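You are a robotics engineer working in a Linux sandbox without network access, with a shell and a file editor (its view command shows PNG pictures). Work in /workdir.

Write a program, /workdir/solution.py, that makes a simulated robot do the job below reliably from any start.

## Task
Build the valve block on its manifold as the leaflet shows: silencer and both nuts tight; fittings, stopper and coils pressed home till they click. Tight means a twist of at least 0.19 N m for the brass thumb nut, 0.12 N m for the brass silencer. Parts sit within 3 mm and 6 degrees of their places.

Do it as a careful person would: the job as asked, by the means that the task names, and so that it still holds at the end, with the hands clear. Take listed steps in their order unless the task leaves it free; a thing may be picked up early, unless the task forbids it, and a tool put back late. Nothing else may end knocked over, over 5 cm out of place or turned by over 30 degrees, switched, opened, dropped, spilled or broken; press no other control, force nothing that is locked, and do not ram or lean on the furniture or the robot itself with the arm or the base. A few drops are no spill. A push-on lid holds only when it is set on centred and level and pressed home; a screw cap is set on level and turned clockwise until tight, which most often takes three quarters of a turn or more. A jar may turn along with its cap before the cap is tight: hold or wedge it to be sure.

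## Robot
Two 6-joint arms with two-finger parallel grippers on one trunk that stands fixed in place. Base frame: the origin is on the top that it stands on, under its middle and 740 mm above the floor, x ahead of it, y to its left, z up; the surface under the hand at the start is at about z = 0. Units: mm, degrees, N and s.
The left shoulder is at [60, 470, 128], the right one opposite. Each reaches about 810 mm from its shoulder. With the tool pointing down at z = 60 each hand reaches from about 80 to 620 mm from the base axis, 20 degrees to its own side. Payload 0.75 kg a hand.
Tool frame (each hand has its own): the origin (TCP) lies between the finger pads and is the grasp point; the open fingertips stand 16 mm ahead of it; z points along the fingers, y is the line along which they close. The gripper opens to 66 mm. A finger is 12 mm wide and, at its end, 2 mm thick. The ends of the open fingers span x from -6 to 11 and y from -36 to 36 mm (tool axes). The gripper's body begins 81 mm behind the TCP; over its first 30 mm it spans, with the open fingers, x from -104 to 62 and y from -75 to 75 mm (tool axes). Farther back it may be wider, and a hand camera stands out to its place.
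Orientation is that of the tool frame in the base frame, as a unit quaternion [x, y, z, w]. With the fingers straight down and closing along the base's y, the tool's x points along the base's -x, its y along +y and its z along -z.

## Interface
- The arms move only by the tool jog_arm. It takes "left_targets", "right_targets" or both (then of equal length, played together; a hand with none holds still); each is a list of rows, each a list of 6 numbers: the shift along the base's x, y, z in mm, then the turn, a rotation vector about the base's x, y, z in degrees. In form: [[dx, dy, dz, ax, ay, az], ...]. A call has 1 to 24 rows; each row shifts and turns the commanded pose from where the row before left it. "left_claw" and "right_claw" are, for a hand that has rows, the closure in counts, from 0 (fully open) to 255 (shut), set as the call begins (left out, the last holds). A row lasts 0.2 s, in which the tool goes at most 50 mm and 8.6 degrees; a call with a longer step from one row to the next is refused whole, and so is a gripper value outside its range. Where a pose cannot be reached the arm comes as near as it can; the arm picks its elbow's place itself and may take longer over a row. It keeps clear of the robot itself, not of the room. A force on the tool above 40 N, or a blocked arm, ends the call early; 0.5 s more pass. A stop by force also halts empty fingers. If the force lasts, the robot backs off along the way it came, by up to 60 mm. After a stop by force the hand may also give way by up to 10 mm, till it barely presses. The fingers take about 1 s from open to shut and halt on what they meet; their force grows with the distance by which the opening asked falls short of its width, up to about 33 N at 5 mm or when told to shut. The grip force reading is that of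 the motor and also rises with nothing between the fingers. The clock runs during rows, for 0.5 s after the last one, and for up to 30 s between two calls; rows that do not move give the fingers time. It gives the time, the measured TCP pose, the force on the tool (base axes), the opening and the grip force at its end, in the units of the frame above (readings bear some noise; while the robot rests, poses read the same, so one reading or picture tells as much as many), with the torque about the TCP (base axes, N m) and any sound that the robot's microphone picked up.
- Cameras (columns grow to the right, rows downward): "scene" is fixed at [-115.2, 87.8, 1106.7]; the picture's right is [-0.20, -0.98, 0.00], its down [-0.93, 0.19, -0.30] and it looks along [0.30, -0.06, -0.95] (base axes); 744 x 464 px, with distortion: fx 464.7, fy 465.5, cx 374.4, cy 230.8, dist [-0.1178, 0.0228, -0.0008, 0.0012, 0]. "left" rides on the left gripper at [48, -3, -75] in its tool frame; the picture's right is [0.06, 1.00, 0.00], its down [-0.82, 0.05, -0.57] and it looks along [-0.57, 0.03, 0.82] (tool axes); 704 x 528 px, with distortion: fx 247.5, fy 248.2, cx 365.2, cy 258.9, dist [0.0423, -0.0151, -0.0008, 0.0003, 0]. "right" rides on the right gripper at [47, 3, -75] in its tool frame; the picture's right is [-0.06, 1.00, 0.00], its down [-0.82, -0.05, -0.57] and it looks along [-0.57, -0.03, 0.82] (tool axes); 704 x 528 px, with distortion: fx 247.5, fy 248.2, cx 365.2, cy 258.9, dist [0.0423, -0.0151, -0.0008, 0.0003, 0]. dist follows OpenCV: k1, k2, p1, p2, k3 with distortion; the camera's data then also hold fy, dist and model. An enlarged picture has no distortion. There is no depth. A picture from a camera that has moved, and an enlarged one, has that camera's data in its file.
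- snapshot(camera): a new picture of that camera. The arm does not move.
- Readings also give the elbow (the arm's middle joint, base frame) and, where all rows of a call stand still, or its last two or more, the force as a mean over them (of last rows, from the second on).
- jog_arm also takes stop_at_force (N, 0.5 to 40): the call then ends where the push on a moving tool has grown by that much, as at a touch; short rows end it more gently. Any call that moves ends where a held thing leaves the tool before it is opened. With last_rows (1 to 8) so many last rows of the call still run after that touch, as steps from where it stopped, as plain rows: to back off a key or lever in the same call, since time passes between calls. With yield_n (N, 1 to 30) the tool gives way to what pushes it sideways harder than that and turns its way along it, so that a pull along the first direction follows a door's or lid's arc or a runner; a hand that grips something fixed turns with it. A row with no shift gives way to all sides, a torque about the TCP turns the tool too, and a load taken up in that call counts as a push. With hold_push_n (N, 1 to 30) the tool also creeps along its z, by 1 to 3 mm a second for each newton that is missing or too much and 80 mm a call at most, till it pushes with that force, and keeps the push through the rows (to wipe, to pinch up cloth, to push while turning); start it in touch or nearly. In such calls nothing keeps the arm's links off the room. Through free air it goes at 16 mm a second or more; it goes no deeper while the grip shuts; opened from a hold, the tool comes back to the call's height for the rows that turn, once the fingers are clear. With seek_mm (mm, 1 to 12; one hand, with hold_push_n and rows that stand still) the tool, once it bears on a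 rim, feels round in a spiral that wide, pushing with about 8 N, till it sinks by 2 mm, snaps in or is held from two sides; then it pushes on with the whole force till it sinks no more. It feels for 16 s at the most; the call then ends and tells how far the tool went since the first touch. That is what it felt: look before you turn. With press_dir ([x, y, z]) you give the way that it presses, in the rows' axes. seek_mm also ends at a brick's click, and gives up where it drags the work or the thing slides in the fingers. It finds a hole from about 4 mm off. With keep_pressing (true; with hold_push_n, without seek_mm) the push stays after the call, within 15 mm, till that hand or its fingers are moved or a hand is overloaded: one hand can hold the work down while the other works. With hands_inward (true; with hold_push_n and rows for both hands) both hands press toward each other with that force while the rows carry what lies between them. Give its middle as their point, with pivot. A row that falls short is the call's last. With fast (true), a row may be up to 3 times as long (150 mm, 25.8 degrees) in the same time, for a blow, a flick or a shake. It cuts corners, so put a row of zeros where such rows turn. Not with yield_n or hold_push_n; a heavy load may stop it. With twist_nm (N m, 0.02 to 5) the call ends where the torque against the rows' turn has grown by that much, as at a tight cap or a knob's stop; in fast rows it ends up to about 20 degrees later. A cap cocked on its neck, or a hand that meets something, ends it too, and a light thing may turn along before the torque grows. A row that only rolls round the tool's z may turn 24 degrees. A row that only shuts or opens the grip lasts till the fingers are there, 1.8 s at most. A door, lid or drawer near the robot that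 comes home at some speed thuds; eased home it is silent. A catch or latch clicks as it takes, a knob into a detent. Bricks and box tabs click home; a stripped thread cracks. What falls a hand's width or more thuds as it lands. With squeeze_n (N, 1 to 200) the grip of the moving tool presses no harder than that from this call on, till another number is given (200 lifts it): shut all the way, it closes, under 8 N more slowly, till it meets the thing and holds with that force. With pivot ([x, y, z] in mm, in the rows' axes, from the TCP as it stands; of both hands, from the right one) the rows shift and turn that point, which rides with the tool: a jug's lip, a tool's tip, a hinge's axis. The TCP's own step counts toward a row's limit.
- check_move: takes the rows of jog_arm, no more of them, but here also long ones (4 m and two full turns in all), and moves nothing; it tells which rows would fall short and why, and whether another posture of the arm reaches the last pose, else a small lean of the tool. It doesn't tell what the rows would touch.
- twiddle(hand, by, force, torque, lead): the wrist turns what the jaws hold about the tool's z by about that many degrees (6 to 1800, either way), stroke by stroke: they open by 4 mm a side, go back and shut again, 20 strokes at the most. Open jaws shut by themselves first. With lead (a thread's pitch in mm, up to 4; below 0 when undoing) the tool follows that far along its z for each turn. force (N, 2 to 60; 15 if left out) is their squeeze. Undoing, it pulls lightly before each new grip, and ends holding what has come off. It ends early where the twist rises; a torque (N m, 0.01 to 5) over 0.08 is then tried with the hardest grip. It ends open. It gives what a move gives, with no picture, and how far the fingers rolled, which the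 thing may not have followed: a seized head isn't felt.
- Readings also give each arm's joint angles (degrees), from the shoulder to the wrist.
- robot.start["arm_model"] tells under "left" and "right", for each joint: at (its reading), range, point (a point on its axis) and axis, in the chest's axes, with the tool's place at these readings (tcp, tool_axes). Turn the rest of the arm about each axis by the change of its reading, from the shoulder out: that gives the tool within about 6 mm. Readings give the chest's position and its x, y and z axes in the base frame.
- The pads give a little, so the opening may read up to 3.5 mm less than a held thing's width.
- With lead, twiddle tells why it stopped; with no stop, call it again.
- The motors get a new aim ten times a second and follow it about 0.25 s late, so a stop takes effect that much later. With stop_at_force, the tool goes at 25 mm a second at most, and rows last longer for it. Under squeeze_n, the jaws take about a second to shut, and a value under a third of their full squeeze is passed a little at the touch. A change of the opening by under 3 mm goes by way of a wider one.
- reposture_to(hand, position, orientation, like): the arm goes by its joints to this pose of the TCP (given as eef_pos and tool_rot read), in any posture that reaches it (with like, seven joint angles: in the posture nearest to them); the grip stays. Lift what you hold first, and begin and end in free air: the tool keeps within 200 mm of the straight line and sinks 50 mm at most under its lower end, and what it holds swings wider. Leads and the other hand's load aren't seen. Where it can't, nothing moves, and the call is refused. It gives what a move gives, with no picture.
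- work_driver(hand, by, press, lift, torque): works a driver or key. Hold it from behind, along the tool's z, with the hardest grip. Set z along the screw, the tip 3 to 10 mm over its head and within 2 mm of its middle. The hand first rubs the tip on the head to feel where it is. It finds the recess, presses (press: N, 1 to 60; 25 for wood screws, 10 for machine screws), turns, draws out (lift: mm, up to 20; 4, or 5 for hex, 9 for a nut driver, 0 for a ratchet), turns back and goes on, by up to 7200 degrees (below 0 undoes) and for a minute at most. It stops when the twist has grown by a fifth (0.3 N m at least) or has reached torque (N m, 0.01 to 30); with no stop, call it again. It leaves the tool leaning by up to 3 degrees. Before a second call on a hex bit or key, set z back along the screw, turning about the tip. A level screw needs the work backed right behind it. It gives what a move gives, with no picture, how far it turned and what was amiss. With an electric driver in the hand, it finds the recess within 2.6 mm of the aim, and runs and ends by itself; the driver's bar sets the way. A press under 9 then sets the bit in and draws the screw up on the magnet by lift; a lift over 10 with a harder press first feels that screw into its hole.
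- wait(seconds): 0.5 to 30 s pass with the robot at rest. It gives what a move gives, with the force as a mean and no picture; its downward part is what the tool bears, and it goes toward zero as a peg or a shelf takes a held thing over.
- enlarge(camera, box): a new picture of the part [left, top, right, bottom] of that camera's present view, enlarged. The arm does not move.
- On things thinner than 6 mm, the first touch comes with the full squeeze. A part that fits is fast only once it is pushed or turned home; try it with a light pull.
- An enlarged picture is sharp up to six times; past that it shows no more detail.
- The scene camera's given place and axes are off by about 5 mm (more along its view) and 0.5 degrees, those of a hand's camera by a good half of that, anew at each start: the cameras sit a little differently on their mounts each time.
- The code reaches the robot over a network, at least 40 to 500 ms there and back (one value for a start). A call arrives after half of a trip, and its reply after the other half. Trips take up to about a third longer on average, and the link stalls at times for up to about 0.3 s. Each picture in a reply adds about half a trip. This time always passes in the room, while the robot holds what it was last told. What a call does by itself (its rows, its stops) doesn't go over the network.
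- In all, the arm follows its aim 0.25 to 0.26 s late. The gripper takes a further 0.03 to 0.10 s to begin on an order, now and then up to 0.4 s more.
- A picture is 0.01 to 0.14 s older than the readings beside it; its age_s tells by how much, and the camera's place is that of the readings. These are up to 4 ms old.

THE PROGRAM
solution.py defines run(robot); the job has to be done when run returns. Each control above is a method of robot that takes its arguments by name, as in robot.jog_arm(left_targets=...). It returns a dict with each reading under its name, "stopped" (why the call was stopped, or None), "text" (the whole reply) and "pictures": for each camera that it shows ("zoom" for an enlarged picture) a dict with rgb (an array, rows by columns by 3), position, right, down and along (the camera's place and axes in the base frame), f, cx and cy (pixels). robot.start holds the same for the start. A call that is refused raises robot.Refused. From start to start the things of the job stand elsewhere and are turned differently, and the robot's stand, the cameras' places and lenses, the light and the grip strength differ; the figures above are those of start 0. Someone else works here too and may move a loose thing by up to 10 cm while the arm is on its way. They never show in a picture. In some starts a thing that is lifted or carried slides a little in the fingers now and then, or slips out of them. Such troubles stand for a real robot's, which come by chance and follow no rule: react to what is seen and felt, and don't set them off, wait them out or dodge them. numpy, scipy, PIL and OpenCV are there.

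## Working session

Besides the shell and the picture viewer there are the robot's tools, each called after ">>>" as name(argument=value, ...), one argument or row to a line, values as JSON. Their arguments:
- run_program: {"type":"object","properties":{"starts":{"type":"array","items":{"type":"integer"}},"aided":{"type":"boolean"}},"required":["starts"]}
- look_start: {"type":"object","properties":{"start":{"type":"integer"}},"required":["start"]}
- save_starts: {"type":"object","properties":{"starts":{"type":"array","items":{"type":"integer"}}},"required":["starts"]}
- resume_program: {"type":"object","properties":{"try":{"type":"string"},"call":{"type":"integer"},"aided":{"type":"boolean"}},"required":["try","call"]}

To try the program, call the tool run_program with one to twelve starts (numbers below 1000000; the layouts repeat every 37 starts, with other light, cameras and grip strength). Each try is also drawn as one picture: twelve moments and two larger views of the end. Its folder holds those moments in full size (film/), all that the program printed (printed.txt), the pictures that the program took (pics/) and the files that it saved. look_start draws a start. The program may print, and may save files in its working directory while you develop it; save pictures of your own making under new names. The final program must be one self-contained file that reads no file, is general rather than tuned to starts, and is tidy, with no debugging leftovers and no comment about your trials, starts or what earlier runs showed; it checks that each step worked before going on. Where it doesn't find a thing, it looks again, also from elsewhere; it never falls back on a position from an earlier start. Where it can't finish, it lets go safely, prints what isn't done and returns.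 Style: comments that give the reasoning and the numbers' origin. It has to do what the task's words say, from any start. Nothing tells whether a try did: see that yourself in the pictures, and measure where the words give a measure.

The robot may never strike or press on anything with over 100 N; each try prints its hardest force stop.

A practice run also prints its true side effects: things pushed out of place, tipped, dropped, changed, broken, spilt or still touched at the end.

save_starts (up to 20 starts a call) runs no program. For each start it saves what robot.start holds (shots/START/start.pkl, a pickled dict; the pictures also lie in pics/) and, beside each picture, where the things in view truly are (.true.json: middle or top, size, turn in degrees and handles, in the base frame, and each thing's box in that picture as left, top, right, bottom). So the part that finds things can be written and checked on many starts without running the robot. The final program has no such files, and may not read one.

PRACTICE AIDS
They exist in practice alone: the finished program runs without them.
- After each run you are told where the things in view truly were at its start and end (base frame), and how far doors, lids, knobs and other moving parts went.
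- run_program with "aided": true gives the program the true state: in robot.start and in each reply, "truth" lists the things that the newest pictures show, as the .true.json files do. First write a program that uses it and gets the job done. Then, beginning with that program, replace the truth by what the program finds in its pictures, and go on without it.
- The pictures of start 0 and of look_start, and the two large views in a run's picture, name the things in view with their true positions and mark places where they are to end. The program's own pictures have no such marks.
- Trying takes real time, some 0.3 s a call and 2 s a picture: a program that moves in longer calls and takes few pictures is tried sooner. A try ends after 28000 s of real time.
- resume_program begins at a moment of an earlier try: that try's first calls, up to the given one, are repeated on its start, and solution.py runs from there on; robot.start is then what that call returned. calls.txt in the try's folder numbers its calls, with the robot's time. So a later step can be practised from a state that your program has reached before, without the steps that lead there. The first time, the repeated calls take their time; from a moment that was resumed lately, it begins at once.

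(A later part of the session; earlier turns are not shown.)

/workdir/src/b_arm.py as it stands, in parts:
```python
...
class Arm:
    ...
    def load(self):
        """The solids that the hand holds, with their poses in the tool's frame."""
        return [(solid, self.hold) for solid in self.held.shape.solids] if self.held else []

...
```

View /workdir/start0/pics/000_scene.png

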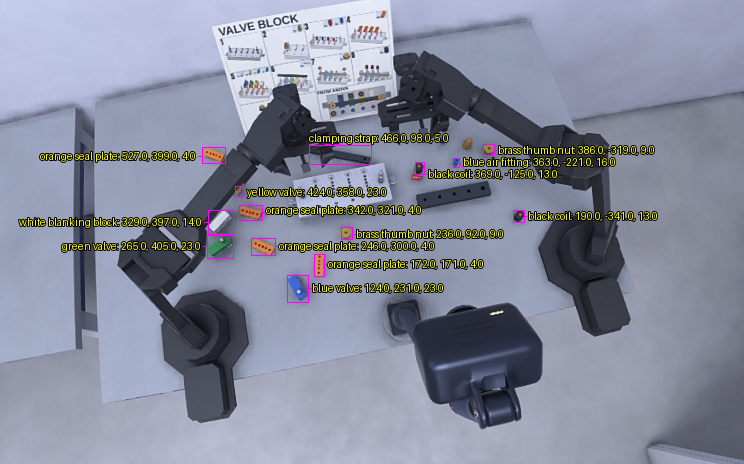

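```bash
cd /workdir; ls; ls runs | tr '\n' ' '; ls shots/0 shots/0/pics; python3 -c "
import json;d=json.load(open('shots/0/pics/000_scene.true.json'));print(json.dumps(d)[:1200])"; grep -n "check_move" -r dev/*.py | head
```

```text
dev
pics
runs
shots
solution.py
src
start0
tools
003_start0 004_start0 005_start0 006_start0 006_start1 006_start2 007_start0 008_start0 008_start14 008_start31 008_start5 009_start0 010_start0 011_start0 011_start5 012_start0 013_start0 013_start37 013_start74 014_start0 014_start111 014_start37 014_start74 015_start0 015_start111 015_start37 015_start74 016_start1 016_start18 016_start2 016_start26 016_start3 016_start31 016_start4 016_start5 016_start6 016_start7 016_start8 016_start9 shots/0:
pics
start.pkl

shots/0/pics:
000_left.json
000_left.png
000_left.true.json
000_right.json
000_right.png
000_right.true.json
000_scene.json
000_scene.png
000_scene.true.json
{"time_s": 0.0, "things": [{"name": "orange seal plate", "centre": [342.0, 321.0, 4.0], "size": [22.0, 56.0, 8.0], "yaw": -27.0, "tilt": 0, "foot_top_z": [0.0, 8.0], "box": [239, 205, 262, 220]}, {"name": "orange seal plate", "centre": [527.0, 399.0, 4.0], "size": [22.0, 56.0, 8.0], "yaw": -33.0, "tilt": 0, "foot_top_z": [0.0, 8.0], "box": [202, 147, 225, 163]}, {"name": "orange seal plate", "centre": [172.0, 171.0, 4.0], "size": [22.0, 56.0, 8.0], "yaw": 77.0, "tilt": 0, "foot_top_z": [0.0, 8.0], "box": [314, 254, 324, 276]}, {"name": "orange seal plate", "centre": [246.0, 300.0, 4.0], "size": [22.0, 56.0, 8.0], "yaw": -36.0, "tilt": 0, "foot_top_z": [0.0, 8.0], "box": [251, 238, 275, 255]}, {"name": "blue valve", "centre": [124.0, 231.0, 23.0], "size": [22.0, 56.0, 46.0], "yaw": 111.0, "tilt": 0, "foot_top_z": [0.0, 46.0], "box": [287, 275, 308, 302]}, {"name": "green valve",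 "centre": [265.0, 405.0, 23.0], "size": [22.0, 56.0, 46.0], "yaw": -155.0, "tilt": 0, "foot_top_z": [0.0, 46.0], "box": [207, 235, 233, 258]}, {"name": "yellow valve", "centre": [424.0, 358.0, 23.0], "size": [22.0, 56.0, 46.0], "yaw": 132.0, "tilt": 0, "foot_top_z": [0.0, 46.0], "box": [235, 186, 243, 196]},
dev/x3.py:17:        r=robot.check_move(**{a.hand+'_targets':[[float(v) for v in step_between(a.chain.forward(a.aim)[0],T)]]});return r
```

```bash
cd /workdir; cat dev/x3.py; for r in 008_start0 009_start0 010_start0; do ls runs/$r; done; python3 - <<'E'
import pickle,glob
for f in sorted(glob.glob('/workdir/runs/*/log.pkl')):
    L=pickle.load(open(f,'rb'))
    cm=[(k,r) for n,k,r in L if n=='check_move']
    if cm:
        print(f,len(cm))
        seen=set()
        for k,r in cm:
            t=r['text']
            key=''.join(c for c in t if not c.isdigit())[:160]
            if key not in seen:
                seen.add(key);print(k,{a:b for a,b in r.items() if a!='text'},'\nTEXT',t)
E
```

```text
def run(robot):
    robot=Log(robot)
    try: body(robot)
    finally: robot.save()
def body(robot):
    c=Cell(robot);truth=robot.start['truth']
    c.things.append(Thing('board',Shape([Box((520,700),(-160,300),(0,300))],spacing=15),np.eye(4)))
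    c.calibrate();L,R=c.arms;M=c.manifold.T
    pickle.dump(dict(s=[(a.hand,)+tuple(r) for a,*r in c.sightings],M=c.manifold.T,arms={a.hand:(a.offset,a.mount) for a in c.arms}),open('cal.pkl','wb'))
    for t in truth:
        a,b,h=np.array(t['size'])/2;c.things.append(Thing(t['name'],Shape([Box((-a,a),(-b,b),(-h,h))]),pose(t['centre'],rot(EZ*t['yaw']))))
    items=[(t['name'],np.array(t['centre']),t['size']) for t in [truth[i] for i in (10,12,14)]]
    items+=[('silencer',vec(407,-263,18),[22,22,40]),('stopper',vec(346,-112,7),[40,40,20]),('post',carry(M,[-10,100,30]),[30,30,70]),('pins',carry(M,[0,63,7]),[50,20,20])]
    meta=[];probe=[]
    c.park(L);c.park(R);room=Room(c.things[:3])
    def chk(a,T):
        r=robot.check_move(**{a.hand+'_targets':[[float(v) for v in step_between(a.chain.forward(a.aim)[0],T)]]});return r
    for name,p,Rr in [('far v',(400,400),DOWN)]+[('far cam%d'%t,(400,470),rot(-EY*t)@DOWN) for t in (45,55,70)]+[('far br%d'%t,(400,470),rot(EY*t)@DOWN) for t in (35,45)]+[('base r%d y%d'%(r,y),(60+r*.5,470-r*.866),rot(EZ*(y-60))@DOWN) for r in (130,160,190) for y in (0,90,170)]+[('mast r%d y%d'%(r,y),(0,r),rot(EZ*(y-90))@DOWN) for r in (70,100,130) for y in (0,90,170)]:
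        T=pose((*p,19),Rr);r=chk(L,T);print(name,round(room.clearance(T,66,floor=20,cap=60)),r['text'][:230].replace('\n',' '))
    print(r.keys())
    for name,p,size in items:
        a=L if p[1]>0 else R;room=c.room();n=0
        out=heading(p-a.chain.shoulder)
        for elev,dist,azs in ((62,135,(0,40,-40,90)),(14,190,(0,30,-30,60,-60)),(22,190,(90,-90,60,-60,120,-120))):
            ok=False
            for az,d in itertools.product(azs,(dist,dist+50,dist+100)):
              for off in (35,45,55):
                Rr=rot(EZ*(out+az))@rot(-EY*(90-elev-off if elev<50 else 0))@DOWN
                s=rot(EZ*(out+az))@vec(np.cos(elev*RAD),0,-np.sin(elev*RAD))
                T=pose(p-s*d-Rr@a.mount[:3,3],Rr);q=a.joints_for(T)
                if a.margin(q)>5 and room.clearance(T,66)>18 and norm(T[:2,3]-a.chain.shoulder[:2])>240: ok=True;break
              if ok: break
            if not ok: print('none',name,elev);continue
            c.travel(a,q);m=min(max(size),70)*.62
            c.look(a,p+np.array(list(itertools.product((-m,m),(-m,m),(-size[2]*.6,size[2]*.6)))));meta.append((name,p,elev))
    pickle.dump(meta,open('meta.pkl','wb'))
cal.pkl
calls.txt
film
film.png
log.pkl
pics
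printed.txt
solution.py
cal.pkl
calls.txt
film
film.png
log.pkl
pics
printed.txt
solution.py
cal.pkl
calls.txt
film
film.png
log.pkl
meta.pkl
pics
printed.txt
solution.py
/workdir/runs/010_start0/log.pkl 24
{'left_targets': [[78.78319154816603, -70.31151350109633, -214.51684536392344, -0.3670128520003319, 1.2777441652750359, 3.4192924067068122]]} {'stopped': None, 'every row is in reach': '', 'truth': [{'name': 'orange seal plate', 'centre': [342.0, 321.0, 4.0], 'size': [22.0, 56.0, 8.0], 'yaw': -27.0, 'tilt': 0, 'foot_top_z': [0.0, 8.0]}, {'name': 'orange seal plate', 'centre': [527.0, 399.0, 4.0], 'size': [22.0, 56.0, 8.0], 'yaw': -33.0, 'tilt': 0, 'foot_top_z': [0.0, 8.0]}, {'name': 'orange seal plate', 'centre': [172.0, 171.0, 4.0], 'size': [22.0, 56.0, 8.0], 'yaw': 77.0, 'tilt': 0, 'foot_top_z': [0.0, 8.0]}, {'name': 'orange seal plate', 'centre': [246.0, 300.0, 4.0], 'size': [22.0, 56.0, 8.0], 'yaw': -36.0, 'tilt': 0, 'foot_top_z': [0.0, 8.0]}, {'name': 'blue valve', 'centre': [124.0, 231.0, 23.0], 'size': [22.0, 56.0, 46.0], 'yaw': 111.0, 'tilt': 0, 'foot_top_z': [0.0, 46.0]}, {'name': 'green valve', 'centre': [265.0, 405.0, 23.0], 'size': [22.0, 56.0, 46.0], 'yaw': -155.0, 'tilt': 0, 'foot_top_z': [0.0, 46.0]}, {'name': 'yellow valve', 'centre': [424.0, 358.0, 23.0], 'size': [22.0, 56.0, 46.0], 'yaw': 132.0, 'tilt': 0, 'foot_top_z': [0.0, 46.0]}, {'name': 'white blanking block', 'centre': [329.0, 397.0, 14.0], 'size': [22.0, 56.0, 28.0], 'yaw': -141.0, 'tilt': 0, 'foot_top_z': [0.0, 28.0]}, {'name': 'clamping strap', 'centre': [466.0, 98.0, 5.0], 'size': [228.0, 18.0, 10.0], 'yaw': 66.0, 'tilt': 0, 'foot_top_z': [0.0, 10.0]}, {'name': 'black coil', 'centre': [190.0, -341.0, 13.0], 'size': [22.0, 22.0, 25.0], 'yaw': 45.0, 'tilt': 0, 'foot_top_z': [0.0, 25.0]}, {'name':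 'black coil', 'centre': [477.0, -221.0, 13.0], 'size': [22.0, 22.0, 25.0], 'yaw': -146.0, 'tilt': 0, 'foot_top_z': [0.0, 25.0]}, {'name': 'black coil', 'centre': [369.0, -125.0, 13.0], 'size': [22.0, 22.0, 25.0], 'yaw': -56.0, 'tilt': 0, 'foot_top_z': [0.0, 25.0]}, {'name': 'brass thumb nut', 'centre': [386.0, -319.0, 9.0], 'size': [26.0, 26.0, 18.0], 'yaw': -30.0, 'tilt': 0, 'foot_top_z': [0.0, 18.0]}, {'name': 'brass thumb nut', 'centre': [236.0, 92.0, 9.0], 'size': [26.0, 26.0, 18.0], 'yaw': -50.0, 'tilt': 0, 'foot_top_z': [0.0, 18.0]}, {'name': 'blue air fitting', 'centre': [363.0, -221.0, 16.0], 'size': [16.0, 16.0, 32.0], 'yaw': -173.0, 'tilt': 0, 'foot_top_z': [0.0, 32.0]}, {'name': 'blue air fitting', 'centre': [452.0, -160.0, 16.0], 'size': [16.0, 16.0, 32.0], 'yaw': -175.0, 'tilt': 0, 'foot_top_z': [0.0, 32.0]}], 'pictures': {}} 
TEXT every row is in reach
{'left_targets': [[78.78319154816603, -0.3115135010963286, -214.51684536392344, -2.4032729257657026, -68.70019847491493, 2.7523586094864574]]} {'stopped': None, 'left hand would fall short': "row 1 (row 1: the arm can't take that pose from this posture; short by 76.0 mm and 23.0 degrees; another posture of the arm reaches the last pose)", 'truth': [{'name': 'orange seal plate', 'centre': [342.0, 321.0, 4.0], 'size': [22.0, 56.0, 8.0], 'yaw': -27.0, 'tilt': 0, 'foot_top_z': [0.0, 8.0]}, {'name': 'orange seal plate', 'centre': [527.0, 399.0, 4.0], 'size': [22.0, 56.0, 8.0], 'yaw': -33.0, 'tilt': 0, 'foot_top_z': [0.0, 8.0]}, {'name': 'orange seal plate', 'centre': [172.0, 171.0, 4.0], 'size': [22.0, 56.0, 8.0], 'yaw': 77.0, 'tilt': 0, 'foot_top_z': [0.0, 8.0]}, {'name': 'orange seal plate', 'centre': [246.0, 300.0, 4.0], 'size': [22.0, 56.0, 8.0], 'yaw': -36.0, 'tilt': 0, 'foot_top_z': [0.0, 8.0]}, {'name': 'blue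 valve', 'centre': [124.0, 231.0, 23.0], 'size': [22.0, 56.0, 46.0], 'yaw': 111.0, 'tilt': 0, 'foot_top_z': [0.0, 46.0]}, {'name': 'green valve', 'centre': [265.0, 405.0, 23.0], 'size': [22.0, 56.0, 46.0], 'yaw': -155.0, 'tilt': 0, 'foot_top_z': [0.0, 46.0]}, {'name': 'yellow valve', 'centre': [424.0, 358.0, 23.0], 'size': [22.0, 56.0, 46.0], 'yaw': 132.0, 'tilt': 0, 'foot_top_z': [0.0, 46.0]}, {'name': 'white blanking block', 'centre': [329.0, 397.0, 14.0], 'size': [22.0, 56.0, 28.0], 'yaw': -141.0, 'tilt': 0, 'foot_top_z': [0.0, 28.0]}, {'name': 'clamping strap', 'centre': [466.0, 98.0, 5.0], 'size': [228.0, 18.0, 10.0], 'yaw': 66.0, 'tilt': 0, 'foot_top_z': [0.0, 10.0]}, {'name': 'black coil', 'centre': [190.0, -341.0, 13.0], 'size': [22.0, 22.0, 25.0], 'yaw': 45.0, 'tilt': 0, 'foot_top_z': [0.0, 25.0]}, {'name': 'black coil', 'centre': [477.0, -221.0, 13.0], 'size': [22.0, 22.0, 25.0], 'yaw': -146.0, 'tilt': 0, 'foot_top_z': [0.0, 25.0]}, {'name': 'black coil', 'centre': [369.0, -125.0, 13.0], 'size': [22.0, 22.0, 25.0], 'yaw': -56.0, 'tilt': 0, 'foot_top_z': [0.0, 25.0]}, {'name': 'brass thumb nut', 'centre': [386.0, -319.0, 9.0], 'size': [26.0, 26.0, 18.0], 'yaw': -30.0, 'tilt': 0, 'foot_top_z': [0.0, 18.0]}, {'name': 'brass thumb nut', 'centre': [236.0, 92.0, 9.0], 'size': [26.0, 26.0, 18.0], 'yaw': -50.0, 'tilt': 0, 'foot_top_z': [0.0, 18.0]}, {'name': 'blue air fitting', 'centre': [363.0, -221.0, 16.0], 'size': [16.0, 16.0, 32.0], 'yaw': -173.0, 'tilt': 0, 'foot_top_z': [0.0, 32.0]}, {'name': 'blue air fitting', 'centre': [452.0, -160.0, 16.0], 'size': [16.0, 16.0, 32.0], 'yaw': -175.0, 'tilt': 0, 'foot_top_z': [0.0, 32.0]}], 'pictures': {}} 
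TEXT left hand would fall short: row 1 (row 1: the arm can't take that pose from this posture; short by 76.0 mm and 23.0 degrees; another posture of the arm reaches the last pose)
{'left_targets': [[-196.21680845183397, -112.89151350109631, -214.51684536392344, 0.33440466282045084, 1.3438132285195241, -56.577931098273694]]} {'stopped': None, 'left hand would fall short': "row 1 (row 1: the arm would meet the robot's body; short by 29.0 mm and 5.0 degrees; no clear posture reaches the last pose from here; it does with the tool turned by [4.0, 14.0, 0.0] degrees about the base axes)", 'truth': [{'name': 'orange seal plate', 'centre': [342.0, 321.0, 4.0], 'size': [22.0, 56.0, 8.0], 'yaw': -27.0, 'tilt': 0, 'foot_top_z': [0.0, 8.0]}, {'name': 'orange seal plate', 'centre': [527.0, 399.0, 4.0], 'size': [22.0, 56.0, 8.0], 'yaw': -33.0, 'tilt': 0, 'foot_top_z': [0.0, 8.0]}, {'name': 'orange seal plate', 'centre': [172.0, 171.0, 4.0], 'size': [22.0, 56.0, 8.0], 'yaw': 77.0, 'tilt': 0, 'foot_top_z': [0.0, 8.0]}, {'name': 'orange seal plate', 'centre': [246.0, 300.0, 4.0], 'size': [22.0, 56.0, 8.0], 'yaw': -36.0, 'tilt': 0, 'foot_top_z': [0.0, 8.0]}, {'name': 'blue valve', 'centre': [124.0, 231.0, 23.0], 'size': [22.0, 56.0, 46.0], 'yaw': 111.0, 'tilt': 0, 'foot_top_z': [0.0, 46.0]}, {'name': 'green valve', 'centre': [265.0, 405.0, 23.0], 'size': [22.0, 56.0, 46.0], 'yaw': -155.0, 'tilt': 0, 'foot_top_z': [0.0, 46.0]}, {'name': 'yellow valve', 'centre': [424.0, 358.0, 23.0], 'size': [22.0, 56.0, 46.0], 'yaw': 132.0, 'tilt': 0, 'foot_top_z': [0.0, 46.0]}, {'name': 'white blanking block', 'centre': [329.0, 397.0, 14.0], 'size': [22.0, 56.0, 28.0], 'yaw': -141.0, 'tilt': 0, 'foot_top_z': [0.0, 28.0]}, {'name': 'clamping strap', 'centre': [466.0, 98.0, 5.0], 'size': [228.0, 18.0, 10.0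], 'yaw': 66.0, 'tilt': 0, 'foot_top_z': [0.0, 10.0]}, {'name': 'black coil', 'centre': [190.0, -341.0, 13.0], 'size': [22.0, 22.0, 25.0], 'yaw': 45.0, 'tilt': 0, 'foot_top_z': [0.0, 25.0]}, {'name': 'black coil', 'centre': [477.0, -221.0, 13.0], 'size': [22.0, 22.0, 25.0], 'yaw': -146.0, 'tilt': 0, 'foot_top_z': [0.0, 25.0]}, {'name': 'black coil', 'centre': [369.0, -125.0, 13.0], 'size': [22.0, 22.0, 25.0], 'yaw': -56.0, 'tilt': 0, 'foot_top_z': [0.0, 25.0]}, {'name': 'brass thumb nut', 'centre': [386.0, -319.0, 9.0], 'size': [26.0, 26.0, 18.0], 'yaw': -30.0, 'tilt': 0, 'foot_top_z': [0.0, 18.0]}, {'name': 'brass thumb nut', 'centre': [236.0, 92.0, 9.0], 'size': [26.0, 26.0, 18.0], 'yaw': -50.0, 'tilt': 0, 'foot_top_z': [0.0, 18.0]}, {'name': 'blue air fitting', 'centre': [363.0, -221.0, 16.0], 'size': [16.0, 16.0, 32.0], 'yaw': -173.0, 'tilt': 0, 'foot_top_z': [0.0, 32.0]}, {'name': 'blue air fitting', 'centre': [452.0, -160.0, 16.0], 'size': [16.0, 16.0, 32.0], 'yaw': -175.0, 'tilt': 0, 'foot_top_z': [0.0, 32.0]}], 'pictures': {}} 
TEXT left hand would fall short: row 1 (row 1: the arm would meet the robot's body; short by 29.0 mm and 5.0 degrees; no clear posture reaches the last pose from here; it does with the tool turned by [4.0, 14.0, 0.0] degrees about the base axes)
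{'left_targets': [[-196.21680845183397, -112.89151350109631, -214.51684536392344, -0.6949187767419445, 1.1553548917516292, 33.417929708319235]]} {'stopped': None, 'left hand would fall short': "row 1 (row 1: the arm would meet the robot's body; short by 103.0 mm and 11.0 degrees; no clear posture reaches the last pose from here)", 'truth': [{'name': 'orange seal plate', 'centre': [342.0, 321.0, 4.0], 'size': [22.0, 56.0, 8.0], 'yaw': -27.0, 'tilt': 0, 'foot_top_z': [0.0, 8.0]}, {'name': 'orange seal plate', 'centre': [527.0, 399.0, 4.0], 'size': [22.0, 56.0, 8.0], 'yaw': -33.0, 'tilt': 0, 'foot_top_z': [0.0, 8.0]}, {'name': 'orange seal plate', 'centre': [172.0, 171.0, 4.0], 'size': [22.0, 56.0, 8.0], 'yaw': 77.0, 'tilt': 0, 'foot_top_z': [0.0, 8.0]}, {'name': 'orange seal plate', 'centre': [246.0, 300.0, 4.0], 'size': [22.0, 56.0, 8.0], 'yaw': -36.0, 'tilt': 0, 'foot_top_z': [0.0, 8.0]}, {'name': 'blue valve', 'centre': [124.0, 231.0, 23.0], 'size': [22.0, 56.0, 46.0], 'yaw': 111.0, 'tilt': 0, 'foot_top_z': [0.0, 46.0]}, {'name': 'green valve', 'centre': [265.0, 405.0, 23.0], 'size': [22.0, 56.0, 46.0], 'yaw': -155.0, 'tilt': 0, 'foot_top_z': [0.0, 46.0]}, {'name': 'yellow valve', 'centre': [424.0, 358.0, 23.0], 'size': [22.0, 56.0, 46.0], 'yaw': 132.0, 'tilt': 0, 'foot_top_z': [0.0, 46.0]}, {'name': 'white blanking block', 'centre': [329.0, 397.0, 14.0], 'size': [22.0, 56.0, 28.0], 'yaw': -141.0, 'tilt': 0, 'foot_top_z': [0.0, 28.0]}, {'name': 'clamping strap', 'centre': [466.0, 98.0, 5.0], 'size': [228.0, 18.0, 10.0], 'yaw': 66.0, 'tilt': 0, 'foot_top_z': [0.0, 10.0]}, {'name': 'black coil', 'centre': [190.0, -341.0, 13.0], 'size': [22.0, 22.0, 25.0], 'yaw': 45.0, 'tilt': 0, 'foot_top_z': [0.0, 25.0]}, {'name': 'black coil', 'centre': [477.0, -221.0, 13.0], 'size': [22.0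, 22.0, 25.0], 'yaw': -146.0, 'tilt': 0, 'foot_top_z': [0.0, 25.0]}, {'name': 'black coil', 'centre': [369.0, -125.0, 13.0], 'size': [22.0, 22.0, 25.0], 'yaw': -56.0, 'tilt': 0, 'foot_top_z': [0.0, 25.0]}, {'name': 'brass thumb nut', 'centre': [386.0, -319.0, 9.0], 'size': [26.0, 26.0, 18.0], 'yaw': -30.0, 'tilt': 0, 'foot_top_z': [0.0, 18.0]}, {'name': 'brass thumb nut', 'centre': [236.0, 92.0, 9.0], 'size': [26.0, 26.0, 18.0], 'yaw': -50.0, 'tilt': 0, 'foot_top_z': [0.0, 18.0]}, {'name': 'blue air fitting', 'centre': [363.0, -221.0, 16.0], 'size': [16.0, 16.0, 32.0], 'yaw': -173.0, 'tilt': 0, 'foot_top_z': [0.0, 32.0]}, {'name': 'blue air fitting', 'centre': [452.0, -160.0, 16.0], 'size': [16.0, 16.0, 32.0], 'yaw': -175.0, 'tilt': 0, 'foot_top_z': [0.0, 32.0]}], 'pictures': {}} 
TEXT left hand would fall short: row 1 (row 1: the arm would meet the robot's body; short by 103.0 mm and 11.0 degrees; no clear posture reaches the last pose from here)
{'left_targets': [[-321.21680845183397, -370.31151350109633, -214.51684536392344, -1.206033255258891, 0.8126861711081497, 83.41541851581907]]} {'stopped': None, 'left hand would fall short': 'row 1 (row 1: joint 6 at its end (1 is at the shoulder); short by 13.0 mm and 2.0 degrees; no clear posture reaches the last pose from here; it does with the tool turned by [-3.0, -15.0, 0.0] degrees about the base axes)', 'truth': [{'name': 'orange seal plate', 'centre': [342.0, 321.0, 4.0], 'size': [22.0, 56.0, 8.0], 'yaw': -27.0, 'tilt': 0, 'foot_top_z': [0.0, 8.0]}, {'name': 'orange seal plate', 'centre': [527.0, 399.0, 4.0], 'size': [22.0, 56.0, 8.0], 'yaw': -33.0, 'tilt': 0, 'foot_top_z': [0.0, 8.0]}, {'name': 'orange seal plate', 'centre': [172.0, 171.0, 4.0], 'size': [22.0, 56.0, 8.0], 'yaw': 77.0, 'tilt': 0, 'foot_top_z': [0.0, 8.0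]}, {'name': 'orange seal plate', 'centre': [246.0, 300.0, 4.0], 'size': [22.0, 56.0, 8.0], 'yaw': -36.0, 'tilt': 0, 'foot_top_z': [0.0, 8.0]}, {'name': 'blue valve', 'centre': [124.0, 231.0, 23.0], 'size': [22.0, 56.0, 46.0], 'yaw': 111.0, 'tilt': 0, 'foot_top_z': [0.0, 46.0]}, {'name': 'green valve', 'centre': [265.0, 405.0, 23.0], 'size': [22.0, 56.0, 46.0], 'yaw': -155.0, 'tilt': 0, 'foot_top_z': [0.0, 46.0]}, {'name': 'yellow valve', 'centre': [424.0, 358.0, 23.0], 'size': [22.0, 56.0, 46.0], 'yaw': 132.0, 'tilt': 0, 'foot_top_z': [0.0, 46.0]}, {'name': 'white blanking block', 'centre': [329.0, 397.0, 14.0], 'size': [22.0, 56.0, 28.0], 'yaw': -141.0, 'tilt': 0, 'foot_top_z': [0.0, 28.0]}, {'name': 'clamping strap', 'centre': [466.0, 98.0, 5.0], 'size': [228.0, 18.0, 10.0], 'yaw': 66.0, 'tilt': 0, 'foot_top_z': [0.0, 10.0]}, {'name': 'black coil', 'centre': [190.0, -341.0, 13.0], 'size': [22.0, 22.0, 25.0], 'yaw': 45.0, 'tilt': 0, 'foot_top_z': [0.0, 25.0]}, {'name': 'black coil', 'centre': [477.0, -221.0, 13.0], 'size': [22.0, 22.0, 25.0], 'yaw': -146.0, 'tilt': 0, 'foot_top_z': [0.0, 25.0]}, {'name': 'black coil', 'centre': [369.0, -125.0, 13.0], 'size': [22.0, 22.0, 25.0], 'yaw': -56.0, 'tilt': 0, 'foot_top_z': [0.0, 25.0]}, {'name': 'brass thumb nut', 'centre': [386.0, -319.0, 9.0], 'size': [26.0, 26.0, 18.0], 'yaw': -30.0, 'tilt': 0, 'foot_top_z': [0.0, 18.0]}, {'name': 'brass thumb nut', 'centre': [236.0, 92.0, 9.0], 'size': [26.0, 26.0, 18.0], 'yaw': -50.0, 'tilt': 0, 'foot_top_z': [0.0, 18.0]}, {'name': 'blue air fitting', 'centre': [363.0, -221.0, 16.0], 'size': [16.0, 16.0, 32.0], 'yaw': -173.0, 'tilt': 0, 'foot_top_z': [0.0, 32.0]}, {'name': 'blue air fitting', 'centre': [452.0, -160.0, 16.0], 'size': [16.0, 16.0, 32.0], 'yaw': -175.0, 'tilt': 0, 'foot_top_z':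 [0.0, 32.0]}], 'pictures': {}} 
TEXT left hand would fall short: row 1 (row 1: joint 6 at its end (1 is at the shoulder); short by 13.0 mm and 2.0 degrees; no clear posture reaches the last pose from here; it does with the tool turned by [-3.0, -15.0, 0.0] degrees about the base axes)
```

```bash
cd /workdir; cut -c1-150 runs/010_start0/printed.txt | sed 's/left hand would fall short: row 1 (row 1: //' | head -26; cut -c1-210 runs/014_start0/printed.txt | head -40
```

```text
far v 23 every row is in reach
far cam45 23 every row is in reach
far cam55 8 every row is in reach
far cam70 -16 the arm can't take that pose from this posture; short by 76.0 mm and 23.0 degrees; another pos
far br35 23 every row is in reach
far br45 1 every row is in reach
base r130 y0 -8 the arm would meet the robot's body; short by 29.0 mm and 5.0 degrees; no clear posture reac
base r130 y90 -11 the arm would meet the robot's body; short by 103.0 mm and 11.0 degrees; no clear posture 
base r130 y170 0 the arm would meet the robot's body; short by 112.0 mm and 40.0 degrees; no clear posture r
base r160 y0 17 every row is in reach
base r160 y90 3 the arm would meet the robot's body; short by 81.0 mm and 9.0 degrees; no clear posture reac
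base r160 y170 0 every row is in reach
base r190 y0 23 every row is in reach
base r190 y90 23 every row is in reach
base r190 y170 0 every row is in reach
mast r70 y0 -1 the arm would meet the robot's body; short by 39.0 mm and 6.0 degrees; no clear posture reach
mast r70 y90 -7 the arm would meet the robot's body; short by 43.0 mm and 0.0 degrees; no clear posture reac
mast r70 y170 -1 the arm would meet the robot's body; short by 16.0 mm and 2.0 degrees; no clear posture rea
mast r100 y0 -21 the arm would meet the robot's body; short by 28.0 mm and 4.0 degrees; no clear posture rea
mast r100 y90 -5 the arm would meet the robot's body; short by 11.0 mm and 0.0 degrees; no clear posture rea
mast r100 y170 6 joint 6 at its end (1 is at the shoulder); short by 13.0 mm and 2.0 degrees; no clear postu
mast r130 y0 -18 the arm would meet the robot's body; short by 7.0 mm and 1.0 degrees; no clear posture reac
mast r130 y90 22 every row is in reach
mast r130 y170 23 joint 6 at its end (1 is at the shoulder); short by 13.0 mm and 2.0 degrees; no clear post
dict_keys(['stopped', 'text', 'left hand would fall short', 'truth', 'pictures'])
== fitting right lean -5 w 15 call 35
in hand 0.78 [ 0.41 -1.13 -0.67 -0.11 -0.14 -0.01] 13.3
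manifold 0.82 [ 0.95  0.08  0.01  0.03 -0.45 -0.06]
T0 hover [-0.07 -0.33 12.06] drop [-0.23  0.13  9.08] push [ 0.36 -1.58  3.69 -0.6   0.81 -0.34] t 91
     leash 2.0 [0. 0.] END [ 0.36 -1.58  3.69 -0.6   0.81 -0.34] []
T1 hover [ 0.27 -1.66  7.18] drop [ 0.69 -1.2   6.87] push [ 0.28 -1.89  3.72 -0.53  0.49  0.07] t 97
     leash 2.0 [0. 0.] END [ 0.28 -1.89  3.72 -0.53  0.49  0.07] []
T2 hover [ 0.75 -1.15  8.73] drop [ 0.74 -1.55  7.67] push [ 0.19 -1.84  4.13 -0.17  0.85  0.01] t 107
     leash 2.0 [0. 0.] END [ 0.19 -1.84  4.13 -0.17  0.85  0.01] []
   in hand 0.55 [-0.04  0.05 -0.32 -0.28 -2.73  0.04]
T3 hover [-0.35  1.13  9.77] drop [-0.28  0.81  9.69] push [-0.06  0.3   9.3   0.29  0.77  0.01] t 117
    (0.2 -1.2|-0.0 -2.4 6.7) (0.7 1.1|0.6 -1.5 0.1) leash 2.7 [0.07 0.93] END [ 0.64 -1.46  0.09 -0.64  0.89 -0.01] ['heard: snap']
T4 hover [0.64 0.61 9.94] drop [0.48 0.49 9.74] push [0.52 0.34 9.56 0.49 1.07 0.13] t 130
    (-0.7 -0.5|-0.0 -2.1 5.7) (-0.7 1.3|0.0 -1.4 1.0) leash 3.3 [-0.36  1.08] END [ 0.03 -1.39  0.95  0.35  1.96 -0.25] []
T5 hover [0.29 0.52 9.71] drop [0.54 0.86 9.53] push [ 0.62  0.79  9.37  0.29  0.36 -0.17] t 140
    (-0.2 -0.5|-0.0 -2.1 6.8) (-0.7 1.4|0.5 -1.2 -0.1) leash 2.8 [-0.35  1.05] END [ 0.5  -1.21 -0.08  0.07  1.37 -0.62] ['heard: snap']
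   in hand 0.56 [-0.09  0.06 -0.35  0.08 -1.76 -0.01]
T6 hover [ 0.65 -1.33  2.89] drop [ 0.27 -1.43  2.23] push [ 0.46 -1.02 -0.09  0.2   0.93 -0.3 ] t 153
     leash 2.0 [0. 0.] END [ 0.46 -1.02 -0.09  0.2   0.93 -0.3 ] ['heard: snap']
T7 hover [ 0.38 -0.69  8.84] drop [ 0.69 -1.46  6.58] push [ 0.08 -1.56  3.1   0.21  1.25 -0.23] t 163
     leash 2.0 [0. 0.] END [ 0.08 -1.56  3.1   0.21  1.25 -0.23] []
  press 8 [ 0.1  -1.44  1.2   0.21  1.26 -0.24] [0.6 3.4 4.3] 13.1 []
  press 8 [ 0.57 -0.85 -0.23  0.4   1.17 -0.27] [ 5.6 11.6  7.4] 13.1 ['heard: snap']
relax [ 0.56 -0.85 -0.23  0.4   1.16 -0.23] [2.6 8.  1.9]
seated 0.85 [ 0.61 -0.05 -0.47  0.17  0.2  -0.  ] t 170.3
```

```bash
cd /workdir; cut -c1-200 runs/015_start0/printed.txt | tail -14; echo; cut -c1-230 runs/015_start74/printed.txt | tail -34; grep -h -o "stopped[^]]*" runs/015_start111/printed.txt | head -3
```

```text
13 (22.7, 33.1) 0.27/-0.12 back -0.60/0.12 [0.12 0.28 1.13] 5.2s
14 (22.4, 32.7) 0.10/-0.10 back -0.48/0.10 [0.11 0.05 1.52] 5.0s
15 (22.5, 33.3) 0.09/-0.08 back -0.40/0.09 [-0.03  0.36  1.23] 0.77 [-0.46  0.25  1.25] 5.1s
16 (22.8, 33.2) 0.00/-0.06 back -0.54/0.18 [0.06 0.29 1.04] 5.3s
17 (22.6, 32.9) 0.29/-0.15 back -0.28/0.07 [ 1.51 -0.56 -1.09] 5.1s
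18 (22.7, 32.9) 0.27/-0.18 back -0.39/0.10 [ 1.22 -0.54 -1.17] 0.74 [-0.51  0.34  0.7 ] 5.2s
19 (22.4, 32.9) 0.99/-0.44 back -0.31/0.11 [ 0.2   0.12 -1.35] 5.4s
20 (22.5, 33.0) 1.01/-0.47 back -0.61/0.19 [ 0.7  -0.33 -1.07] 5.2s
fine
0.59/-0.27 0.59/-0.29 0.40/-0.30 0.71/-0.29 0.50/-0.36 0.71/-0.40 0.80/-0.42 0.48/-0.25 0.86/-0.35 0.79/-0.37 0.99/-0.43 0.31/-0.29 0.69/-0.28 0.62/-0.26
0.72/-0.37 0.93/-0.45 0.36/-0.31 0.76/-0.36
0.27/-0.23 -0.23/-0.01 -0.49/0.16
('0.76', array([0.09, 0.28, 0.64]))
('0.69', array([-0.24,  0.1 ,  0.17]))

T0 hover [ 1.19  1.48 27.09] drop [ 1.56  1.42 24.02] push [ 1.56  1.42 24.02  0.62  0.18 -0.05] t 109
    (-0.9 -1.0|1.5 1.3 23.7) (-0.3 -0.4|1.3 1.1 23.3) (-0.5 -0.6|0.7 -0.6 22.5) (-0.6 0.2|-1.2 -0.6 22.2) (0.5 1.2|-1.6 -1.0 16.3) leash 6.0 [-0.59 -0.24] END [-1.6  -1.   16.26 -0.21  2.29  0.56] []
  press 8 [-1.97 -0.8  11.45  0.02  2.42  0.74] [ 0.2 -1.  -0.1] 17.6 []
  press 8 [-1.58 -0.96  6.33  0.06  2.32  0.74] [ 0.4 -1.2  0.1] 17.6 []
  press 8 [-1.58 -1.14  1.56 -0.04  2.25  0.75] [ 0.8 -2.   0.5] 17.6 []
  press 8 [-1.25 -1.28 -0.5  -0.14  2.15  0.73] [ 1.2 -1.1  6.4] 17.6 []
relax [-1.34 -1.38 -0.51 -0.15  2.16  0.72] [-0.8  0.9 -3. ]
seated 0.96 [ 1.41  0.   -0.44 -0.21  0.05  0.05] t 127.1
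== thumb nut left lean 0 w 26 call 64
in hand 0.88 [-0.75  2.14 -0.22 -0.27  0.13  0.03] 24.4
manifold 0.74 [-0.29  0.4   0.12 -0.15 -0.07  0.1 ]
T0 hover [ 0.51  0.59 16.97] drop [ 2.04  0.5  14.77] push [ 2.04  0.5  14.77  0.53 -0.32 -0.22] t 146
    (-1.4 -0.2|0.8 0.6 14.6) (-1.3 -0.8|0.7 0.6 14.6) (-0.4 -0.4|-1.7 -0.4 11.8) (0.8 -0.4|-1.5 -0.3 6.6) leash 5.0 [-0.15 -0.59] END [-1.47 -0.26  6.6   0.12  1.27  0.42] []
  press 8 [-1.44 -0.21  6.59  0.19  1.21  0.42] [-1.8  2.2  6. ] 24.4 []
  press 8 [-1.44 -0.2   6.59  0.24  1.16  0.38] [-1.9  2.3  5.5] 24.4 []
  press 8 [-1.48 -0.18  6.62  0.28  1.18  0.43] [-1.8  2.8  6. ] 24.4 []
  press 8 [-1.46 -0.19  6.58  0.29  1.19  0.43] [-1.4  0.9  6.5] 24.4 []
  press 8 [-1.46 -0.19  6.58  0.29  1.19  0.43] [-1.3  0.7  6.3] 24.4 []
  press 8 [-1.46 -0.19  6.48  0.3   1.2   0.43] [-1.4  0.6  6.4] 24.4 []
relax [-1.46 -0.19  6.58  0.29  1.19  0.43] [-0.7 -0.6  0.5]
seated 0.82 [-1.22 -1.64  6.65  0.4   0.2  -0.  ] t 164.5
0 (24.9, 30.8) 0.65/-0.14 0.93/-0.13 0.54/-0.12 0.44/-0.12 back -0.35/0.07 [-2.63 -0.72  5.45] 0.86 [-2.93 -0.46  5.71] 14.0s
1 (24.3, 31.0) 0.84/-0.17 1.05/-0.15 0.74/-0.12 0.66/-0.17 back -0.07/0.14 [-3.61 -0.28  5.7 ] 0.82 [-2.55 -0.58  5.09] 14.8s
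2 (24.9, 31.3) 0.88/-0.13 1.03/-0.17 1.13/-0.16 1.00/-0.22 back -0.44/0.13 [-3.67 -0.25  5.2 ] 0.80 [-2.72 -0.54  4.09] 14.8s
3 (24.9, 30.8) 1.04/-0.17 1.37/-0.19 0.75/-0.07 0.66/-0.13 back -0.24/0.11 [-2.61 -0.57  2.02] 0.84 [-2.67 -0.6   3.15] 14.1s
4 (24.6, 30.9) 0.93/-0.16 1.12/-0.16 1.25/-0.16 0.74/-0.15 back -0.03/0.15 [-3.17 -0.47  1.22] 0.85 [-2.64 -0.58  2.35] 14.5s
5 (25.1, 30.9) 1.28/-0.17 1.52/-0.20 1.05/-0.17 0.74/-0.10 back -0.03/0.13 [-3.43 -0.41  0.92] 0.76 [-2.99 -0.51  1.4 ] 14.4s
6 (24.5, 30.8) 1.21/-0.12 1.25/-0.17 0.95/-0.10 1.76/-0.53 back -0.26/0.13 [ 4.27 -3.23 -0.22] 0.82 [-2.78 -0.26  0.83] 14.0s
fine
1.25/-0.34 1.46/-0.24 1.12/-0.31 1.15/-0.22 1.37/-0.23 1.52/-0.23 0.95/-0.20 0.85/-0.13 0.93/-0.20 0.79/-0.23 1.44/-0.33 1.47/-0.38 1.37/-0.34 1.28/-0.42
1.42/-0.38 1.03/-0.28 0.93/-0.17 1.54/-0.48
0.85/-0.28 0.42/0.06 -0.06/0.04
('0.84', array([-2.74, -0.16,  0.5 ]))
('0.81', array([-2.76, -0.23,  0.63]))
stopped in row 6 (left hand): the held thing left the tool; the commanded pose is now the measured one'
```

```bash
cd /workdir; cut -c1-330 runs/014_start74/printed.txt | head -22; echo; cut -c1-260 runs/014_start111/printed.txt | grep -v "^  press" | head -34;  cut -c1-300 runs/015_start111/printed.txt | head -5
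```

```text
== strap left lean 0 w 18 call 35
in hand 0.97 [-0.66  3.1  -0.59 -0.   -0.1  -0.42] 17.5
manifold 0.94 [0.38 0.28 0.05 0.02 0.08 0.03]
T0 hover [ 0.59  0.84 27.16] drop [ 0.64  1.28 23.99] push [ 0.62  1.28 23.9   0.37  0.4   0.25] t 107
    (-0.4 -1.0|0.8 -0.3 23.3) (-0.6 -0.0|-0.6 -0.5 22.9) (-0.0 0.9|-1.0 -0.6 22.8) (-0.1 0.6|-2.2 -0.9 18.6) (0.7 1.0|-0.8 -0.8 13.1) leash 5.9 [0.83 1.16] END [-0.84 -0.78 13.15  0.88 -0.24  0.09] []
T1 hover [-0.65 -0.77 20.32] drop [-1.22 -0.76 19.18] push [-2.08 -0.68 14.08  1.45  0.68  0.18] t 125
     leash 2.0 [0. 0.] END [-2.08 -0.68 14.08  1.45  0.68  0.18] []
T2 hover [-1.48 -0.77 21.9 ] drop [-1.51 -0.73 21.94] push [-1.78 -1.09 19.76  1.02 -0.46 -0.03] t 136
    (1.1 0.9|-1.0 -0.7 17.4) (1.1 0.6|-0.7 -0.7 16.7) (1.1 1.1|-0.6 -0.7 16.7) (0.5 0.3|-0.9 -0.6 15.3) leash 6.0 [1.74 1.42] END [-0.91 -0.61 15.27  3.44 -3.71 -0.3 ] []
   in hand 0.98 [ 0.2  -0.08  0.02 -0.06 -2.76 -0.04]
T3 hover [-1.42 -0.72 24.67] drop [-2.8  -1.05 23.22] push [-3.15 -0.86 20.23  0.54 -0.03 -0.24] t 154
    (0.3 -0.2|-2.3 -0.5 17.3) (1.1 0.2|-1.0 -0.7 15.9) leash 4.4 [1.19 0.3 ] END [-1.03 -0.69 15.91  0.95 -1.41 -0.23] []
T4 hover [-0.8  -0.14 24.9 ] drop [-1.49 -0.24 24.18] push [-2.11 -0.34 20.34  0.57  0.01 -0.03] t 168
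    (1.3 0.3|-1.3 -0.2 18.0) (1.2 0.3|-0.4 -0.6 16.2) leash 4.2 [1.06 0.35] END [-0.45 -0.59 16.21  1.27 -1.28 -0.08] []
  press 8 [-0.87 -0.57 15.42  1.25 -1.11 -0.04] [ 1.6 -4.4  2.2] 17.5 []
  press 8 [-1.07 -0.67 15.05  1.21 -1.02 -0.03] [-0.3 -0.5  1.4] 17.5 []
  press 8 [-1.19 -0.72 14.85  1.2  -1.02 -0.03] [ 0.9 -0.6  0.8] 17.5 []
  press 8 [-1.38 -0.81 14.39  1.23 -0.99 -0.05] [-1.9  2.9  0.6] 17.5 []
  press 8 [-1.52 -0.77 14.2   1.25 -0.95 -0.02] [ 1.7 -3.2  2.5] 17.5 []
  press 8 [-1.52 -0.77 14.02  1.26 -0.95 -0.02] [ 2.4 -2.3  2.3] 17.5 []
relax [-1.03 -1.11 16.17  1.19 -1.    0.03] [ 1.6 -3.3 -1.6]
seated 0.94 [ 1.75 -0.01 -0.3  -0.11  0.06 -0.31] t 183.7

== seal left lean 0 w 22 call 35
in hand 0.97 [-0.48  0.47 -0.25  0.6  -0.47  1.01] 20.8
manifold 0.8 [-0.03  0.27  0.93 -0.03  0.02  0.07]
T0 hover [ 0.61 -0.39 19.32] drop [ 0.22 -0.44 14.13] push [-0.26  0.62 10.4   0.75  0.68 -0.18] t 104
     leash 2.0 [0. 0.] END [-0.26  0.62 10.4   0.75  0.68 -0.18] []
T1 hover [ 0.21 -0.03 14.93] drop [-0.46  0.6  11.22] push [-0.39  0.57  7.72  0.9   0.82 -0.19] t 112
     leash 2.0 [0. 0.] END [-0.39  0.57  7.72  0.9   0.82 -0.19] []
T2 hover [ 0.85  0.31 13.84] drop [ 0.66  0.45 13.04] push [-0.47  0.53  9.54  0.44  0.41 -0.25] t 119
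     leash 2.0 [0. 0.] END [-0.47  0.53  9.54  0.44  0.41 -0.25] []
relax [-0.26  0.56  3.69  0.58  0.46 -0.26] [-3.3  2.7 -3.6]
seated 0.9 [ 0.03 -0.27 -1.33 -0.29 -0.59 -0.09] t 131.5
== green valve left lean 0 w 22 call 71
in hand 0.71 [0.11 0.32 4.69 0.52 3.48 0.42] 21.0
manifold 0.83 [0.23 0.35 0.85 0.07 0.05 0.09]
T0 hover [ 0.64 -0.24  9.36] drop [0.26 0.12 4.88] push [-0.47  0.48  2.66  0.29  0.29 -0.04] t 153
     leash 2.0 [0. 0.] END [-0.47  0.48  2.66  0.29  0.29 -0.04] []
T1 hover [0.26 0.11 5.39] drop [0.24 0.17 4.47] push [-0.37  0.52  1.35  0.08  0.16  0.06] t 164
     leash 2.0 [0. 0.] END [-0.37  0.52  1.35  0.08  0.16  0.06] []
T2 hover [-0.13  0.7   7.39] drop [-0.19  0.31  4.62] push [-0.67  0.51  1.05  0.54  0.61 -0.05] t 171
     leash 2.0 [0. 0.] END [-0.67  0.51  1.05  0.54  0.61 -0.05] []
relax [-0.65  0.39  0.97  0.55  0.62 -0.05] [-1.7  1.7 -1.1]
seated 0.81 [ 0.36  0.45 -1.89 -0.16  0.83 -0.17] t 176.7
== coil left lean -25 w 22 call 101
in hand 0.65 [-0.57  0.1  -1.04  0.4   5.11 -0.46] 20.7
manifold 0.78 [ 0.41  0.37  0.18  0.02 -0.11 -0.  ]
T0 hover [ 0.13  1.41 20.3 ] drop [-0.77  2.46 17.63] push [-1.3   4.25 17.58  0.43  0.64 -0.31] t 201
    (0.0 1.0|-1.5 3.3 17.3) (-0.2 0.0|-1.4 2.3 17.4) (0.5 -0.6|-1.2 -1.0 17.6) (0.8 0.4|-1.0 6.4 12.4) leash 4.0 [ 1.59 -2.  ] END [-1.05  6.43 12.39  0.04 -0.36 -0.15] []
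T1 hover [ 0.13 -1.68 22.14] drop [-0.32 -0.86 17.26] push [-1.49  4.58 13.63  0.76  1.32  0.47] t 217
    (-0.2 1.3|-1.1 5.7 12.1) leash 4.2 [ 0.24 -1.08] END [-1.12  5.67 12.11  0.56  1.68  0.64] []
T2 hover [ 0.49  0.94 20.17] drop [ 0.88  0.54 18.1 ] push [ 0.69  2.   17.75 -0.27  0.46  0.24] t 229
    (-0.7 -1.2|-0.9 0.9 17.2) (0.9 -0.9|-0.5 -0.4 17.1) (0.7 0.4|-0.9 5.7 11.0) leash 2.8 [ 0.8  -1.97] END [-0.88  5.71 11.02 -0.3   1.1   0.87] []
relax [-25.7   37.24 -30.38   6.19   8.2    3.57] [-1.3  2.3  0.8]
seated 0.52 [ 0.99 -0.05  1.43  0.25  0.36  0.  ] t 256.8
== strap left lean 0 w 18 call 35
in hand 0.96 [-0.85  0.14 -0.48  0.08 -0.25 -0.06] 18.0
manifold 0.89 [ 0.46  0.11  0.71  0.03 -0.03  0.03]
T0 hover [ 1.42  0.71 27.21] drop [ 2.86  1.   22.85] push [ 2.86  1.09 22.86  0.25  0.    0.02] t 106
    (-0.4 -0.2|2.6 0.9 22.5) (-0.6 -0.4|1.8 0.8 22.1) (-0.5 -0.1|-0.7 0.4 21.7) (0.4 -0.7|2.4 -3.8 20.8) (1.1 -0.5|1.0 -1.6 21.3) (-0.3 1.7|-1.7 3.1 22.5) (-1.0 -0.4|-0.4 -0.1 21.6) (1.1 -0.1|-0.4 -1.5 15.8) leash 3.5 [-1.24  0.23] END [-0.44 -1.47 15.81 -0.79  4.1   1.41] []
```

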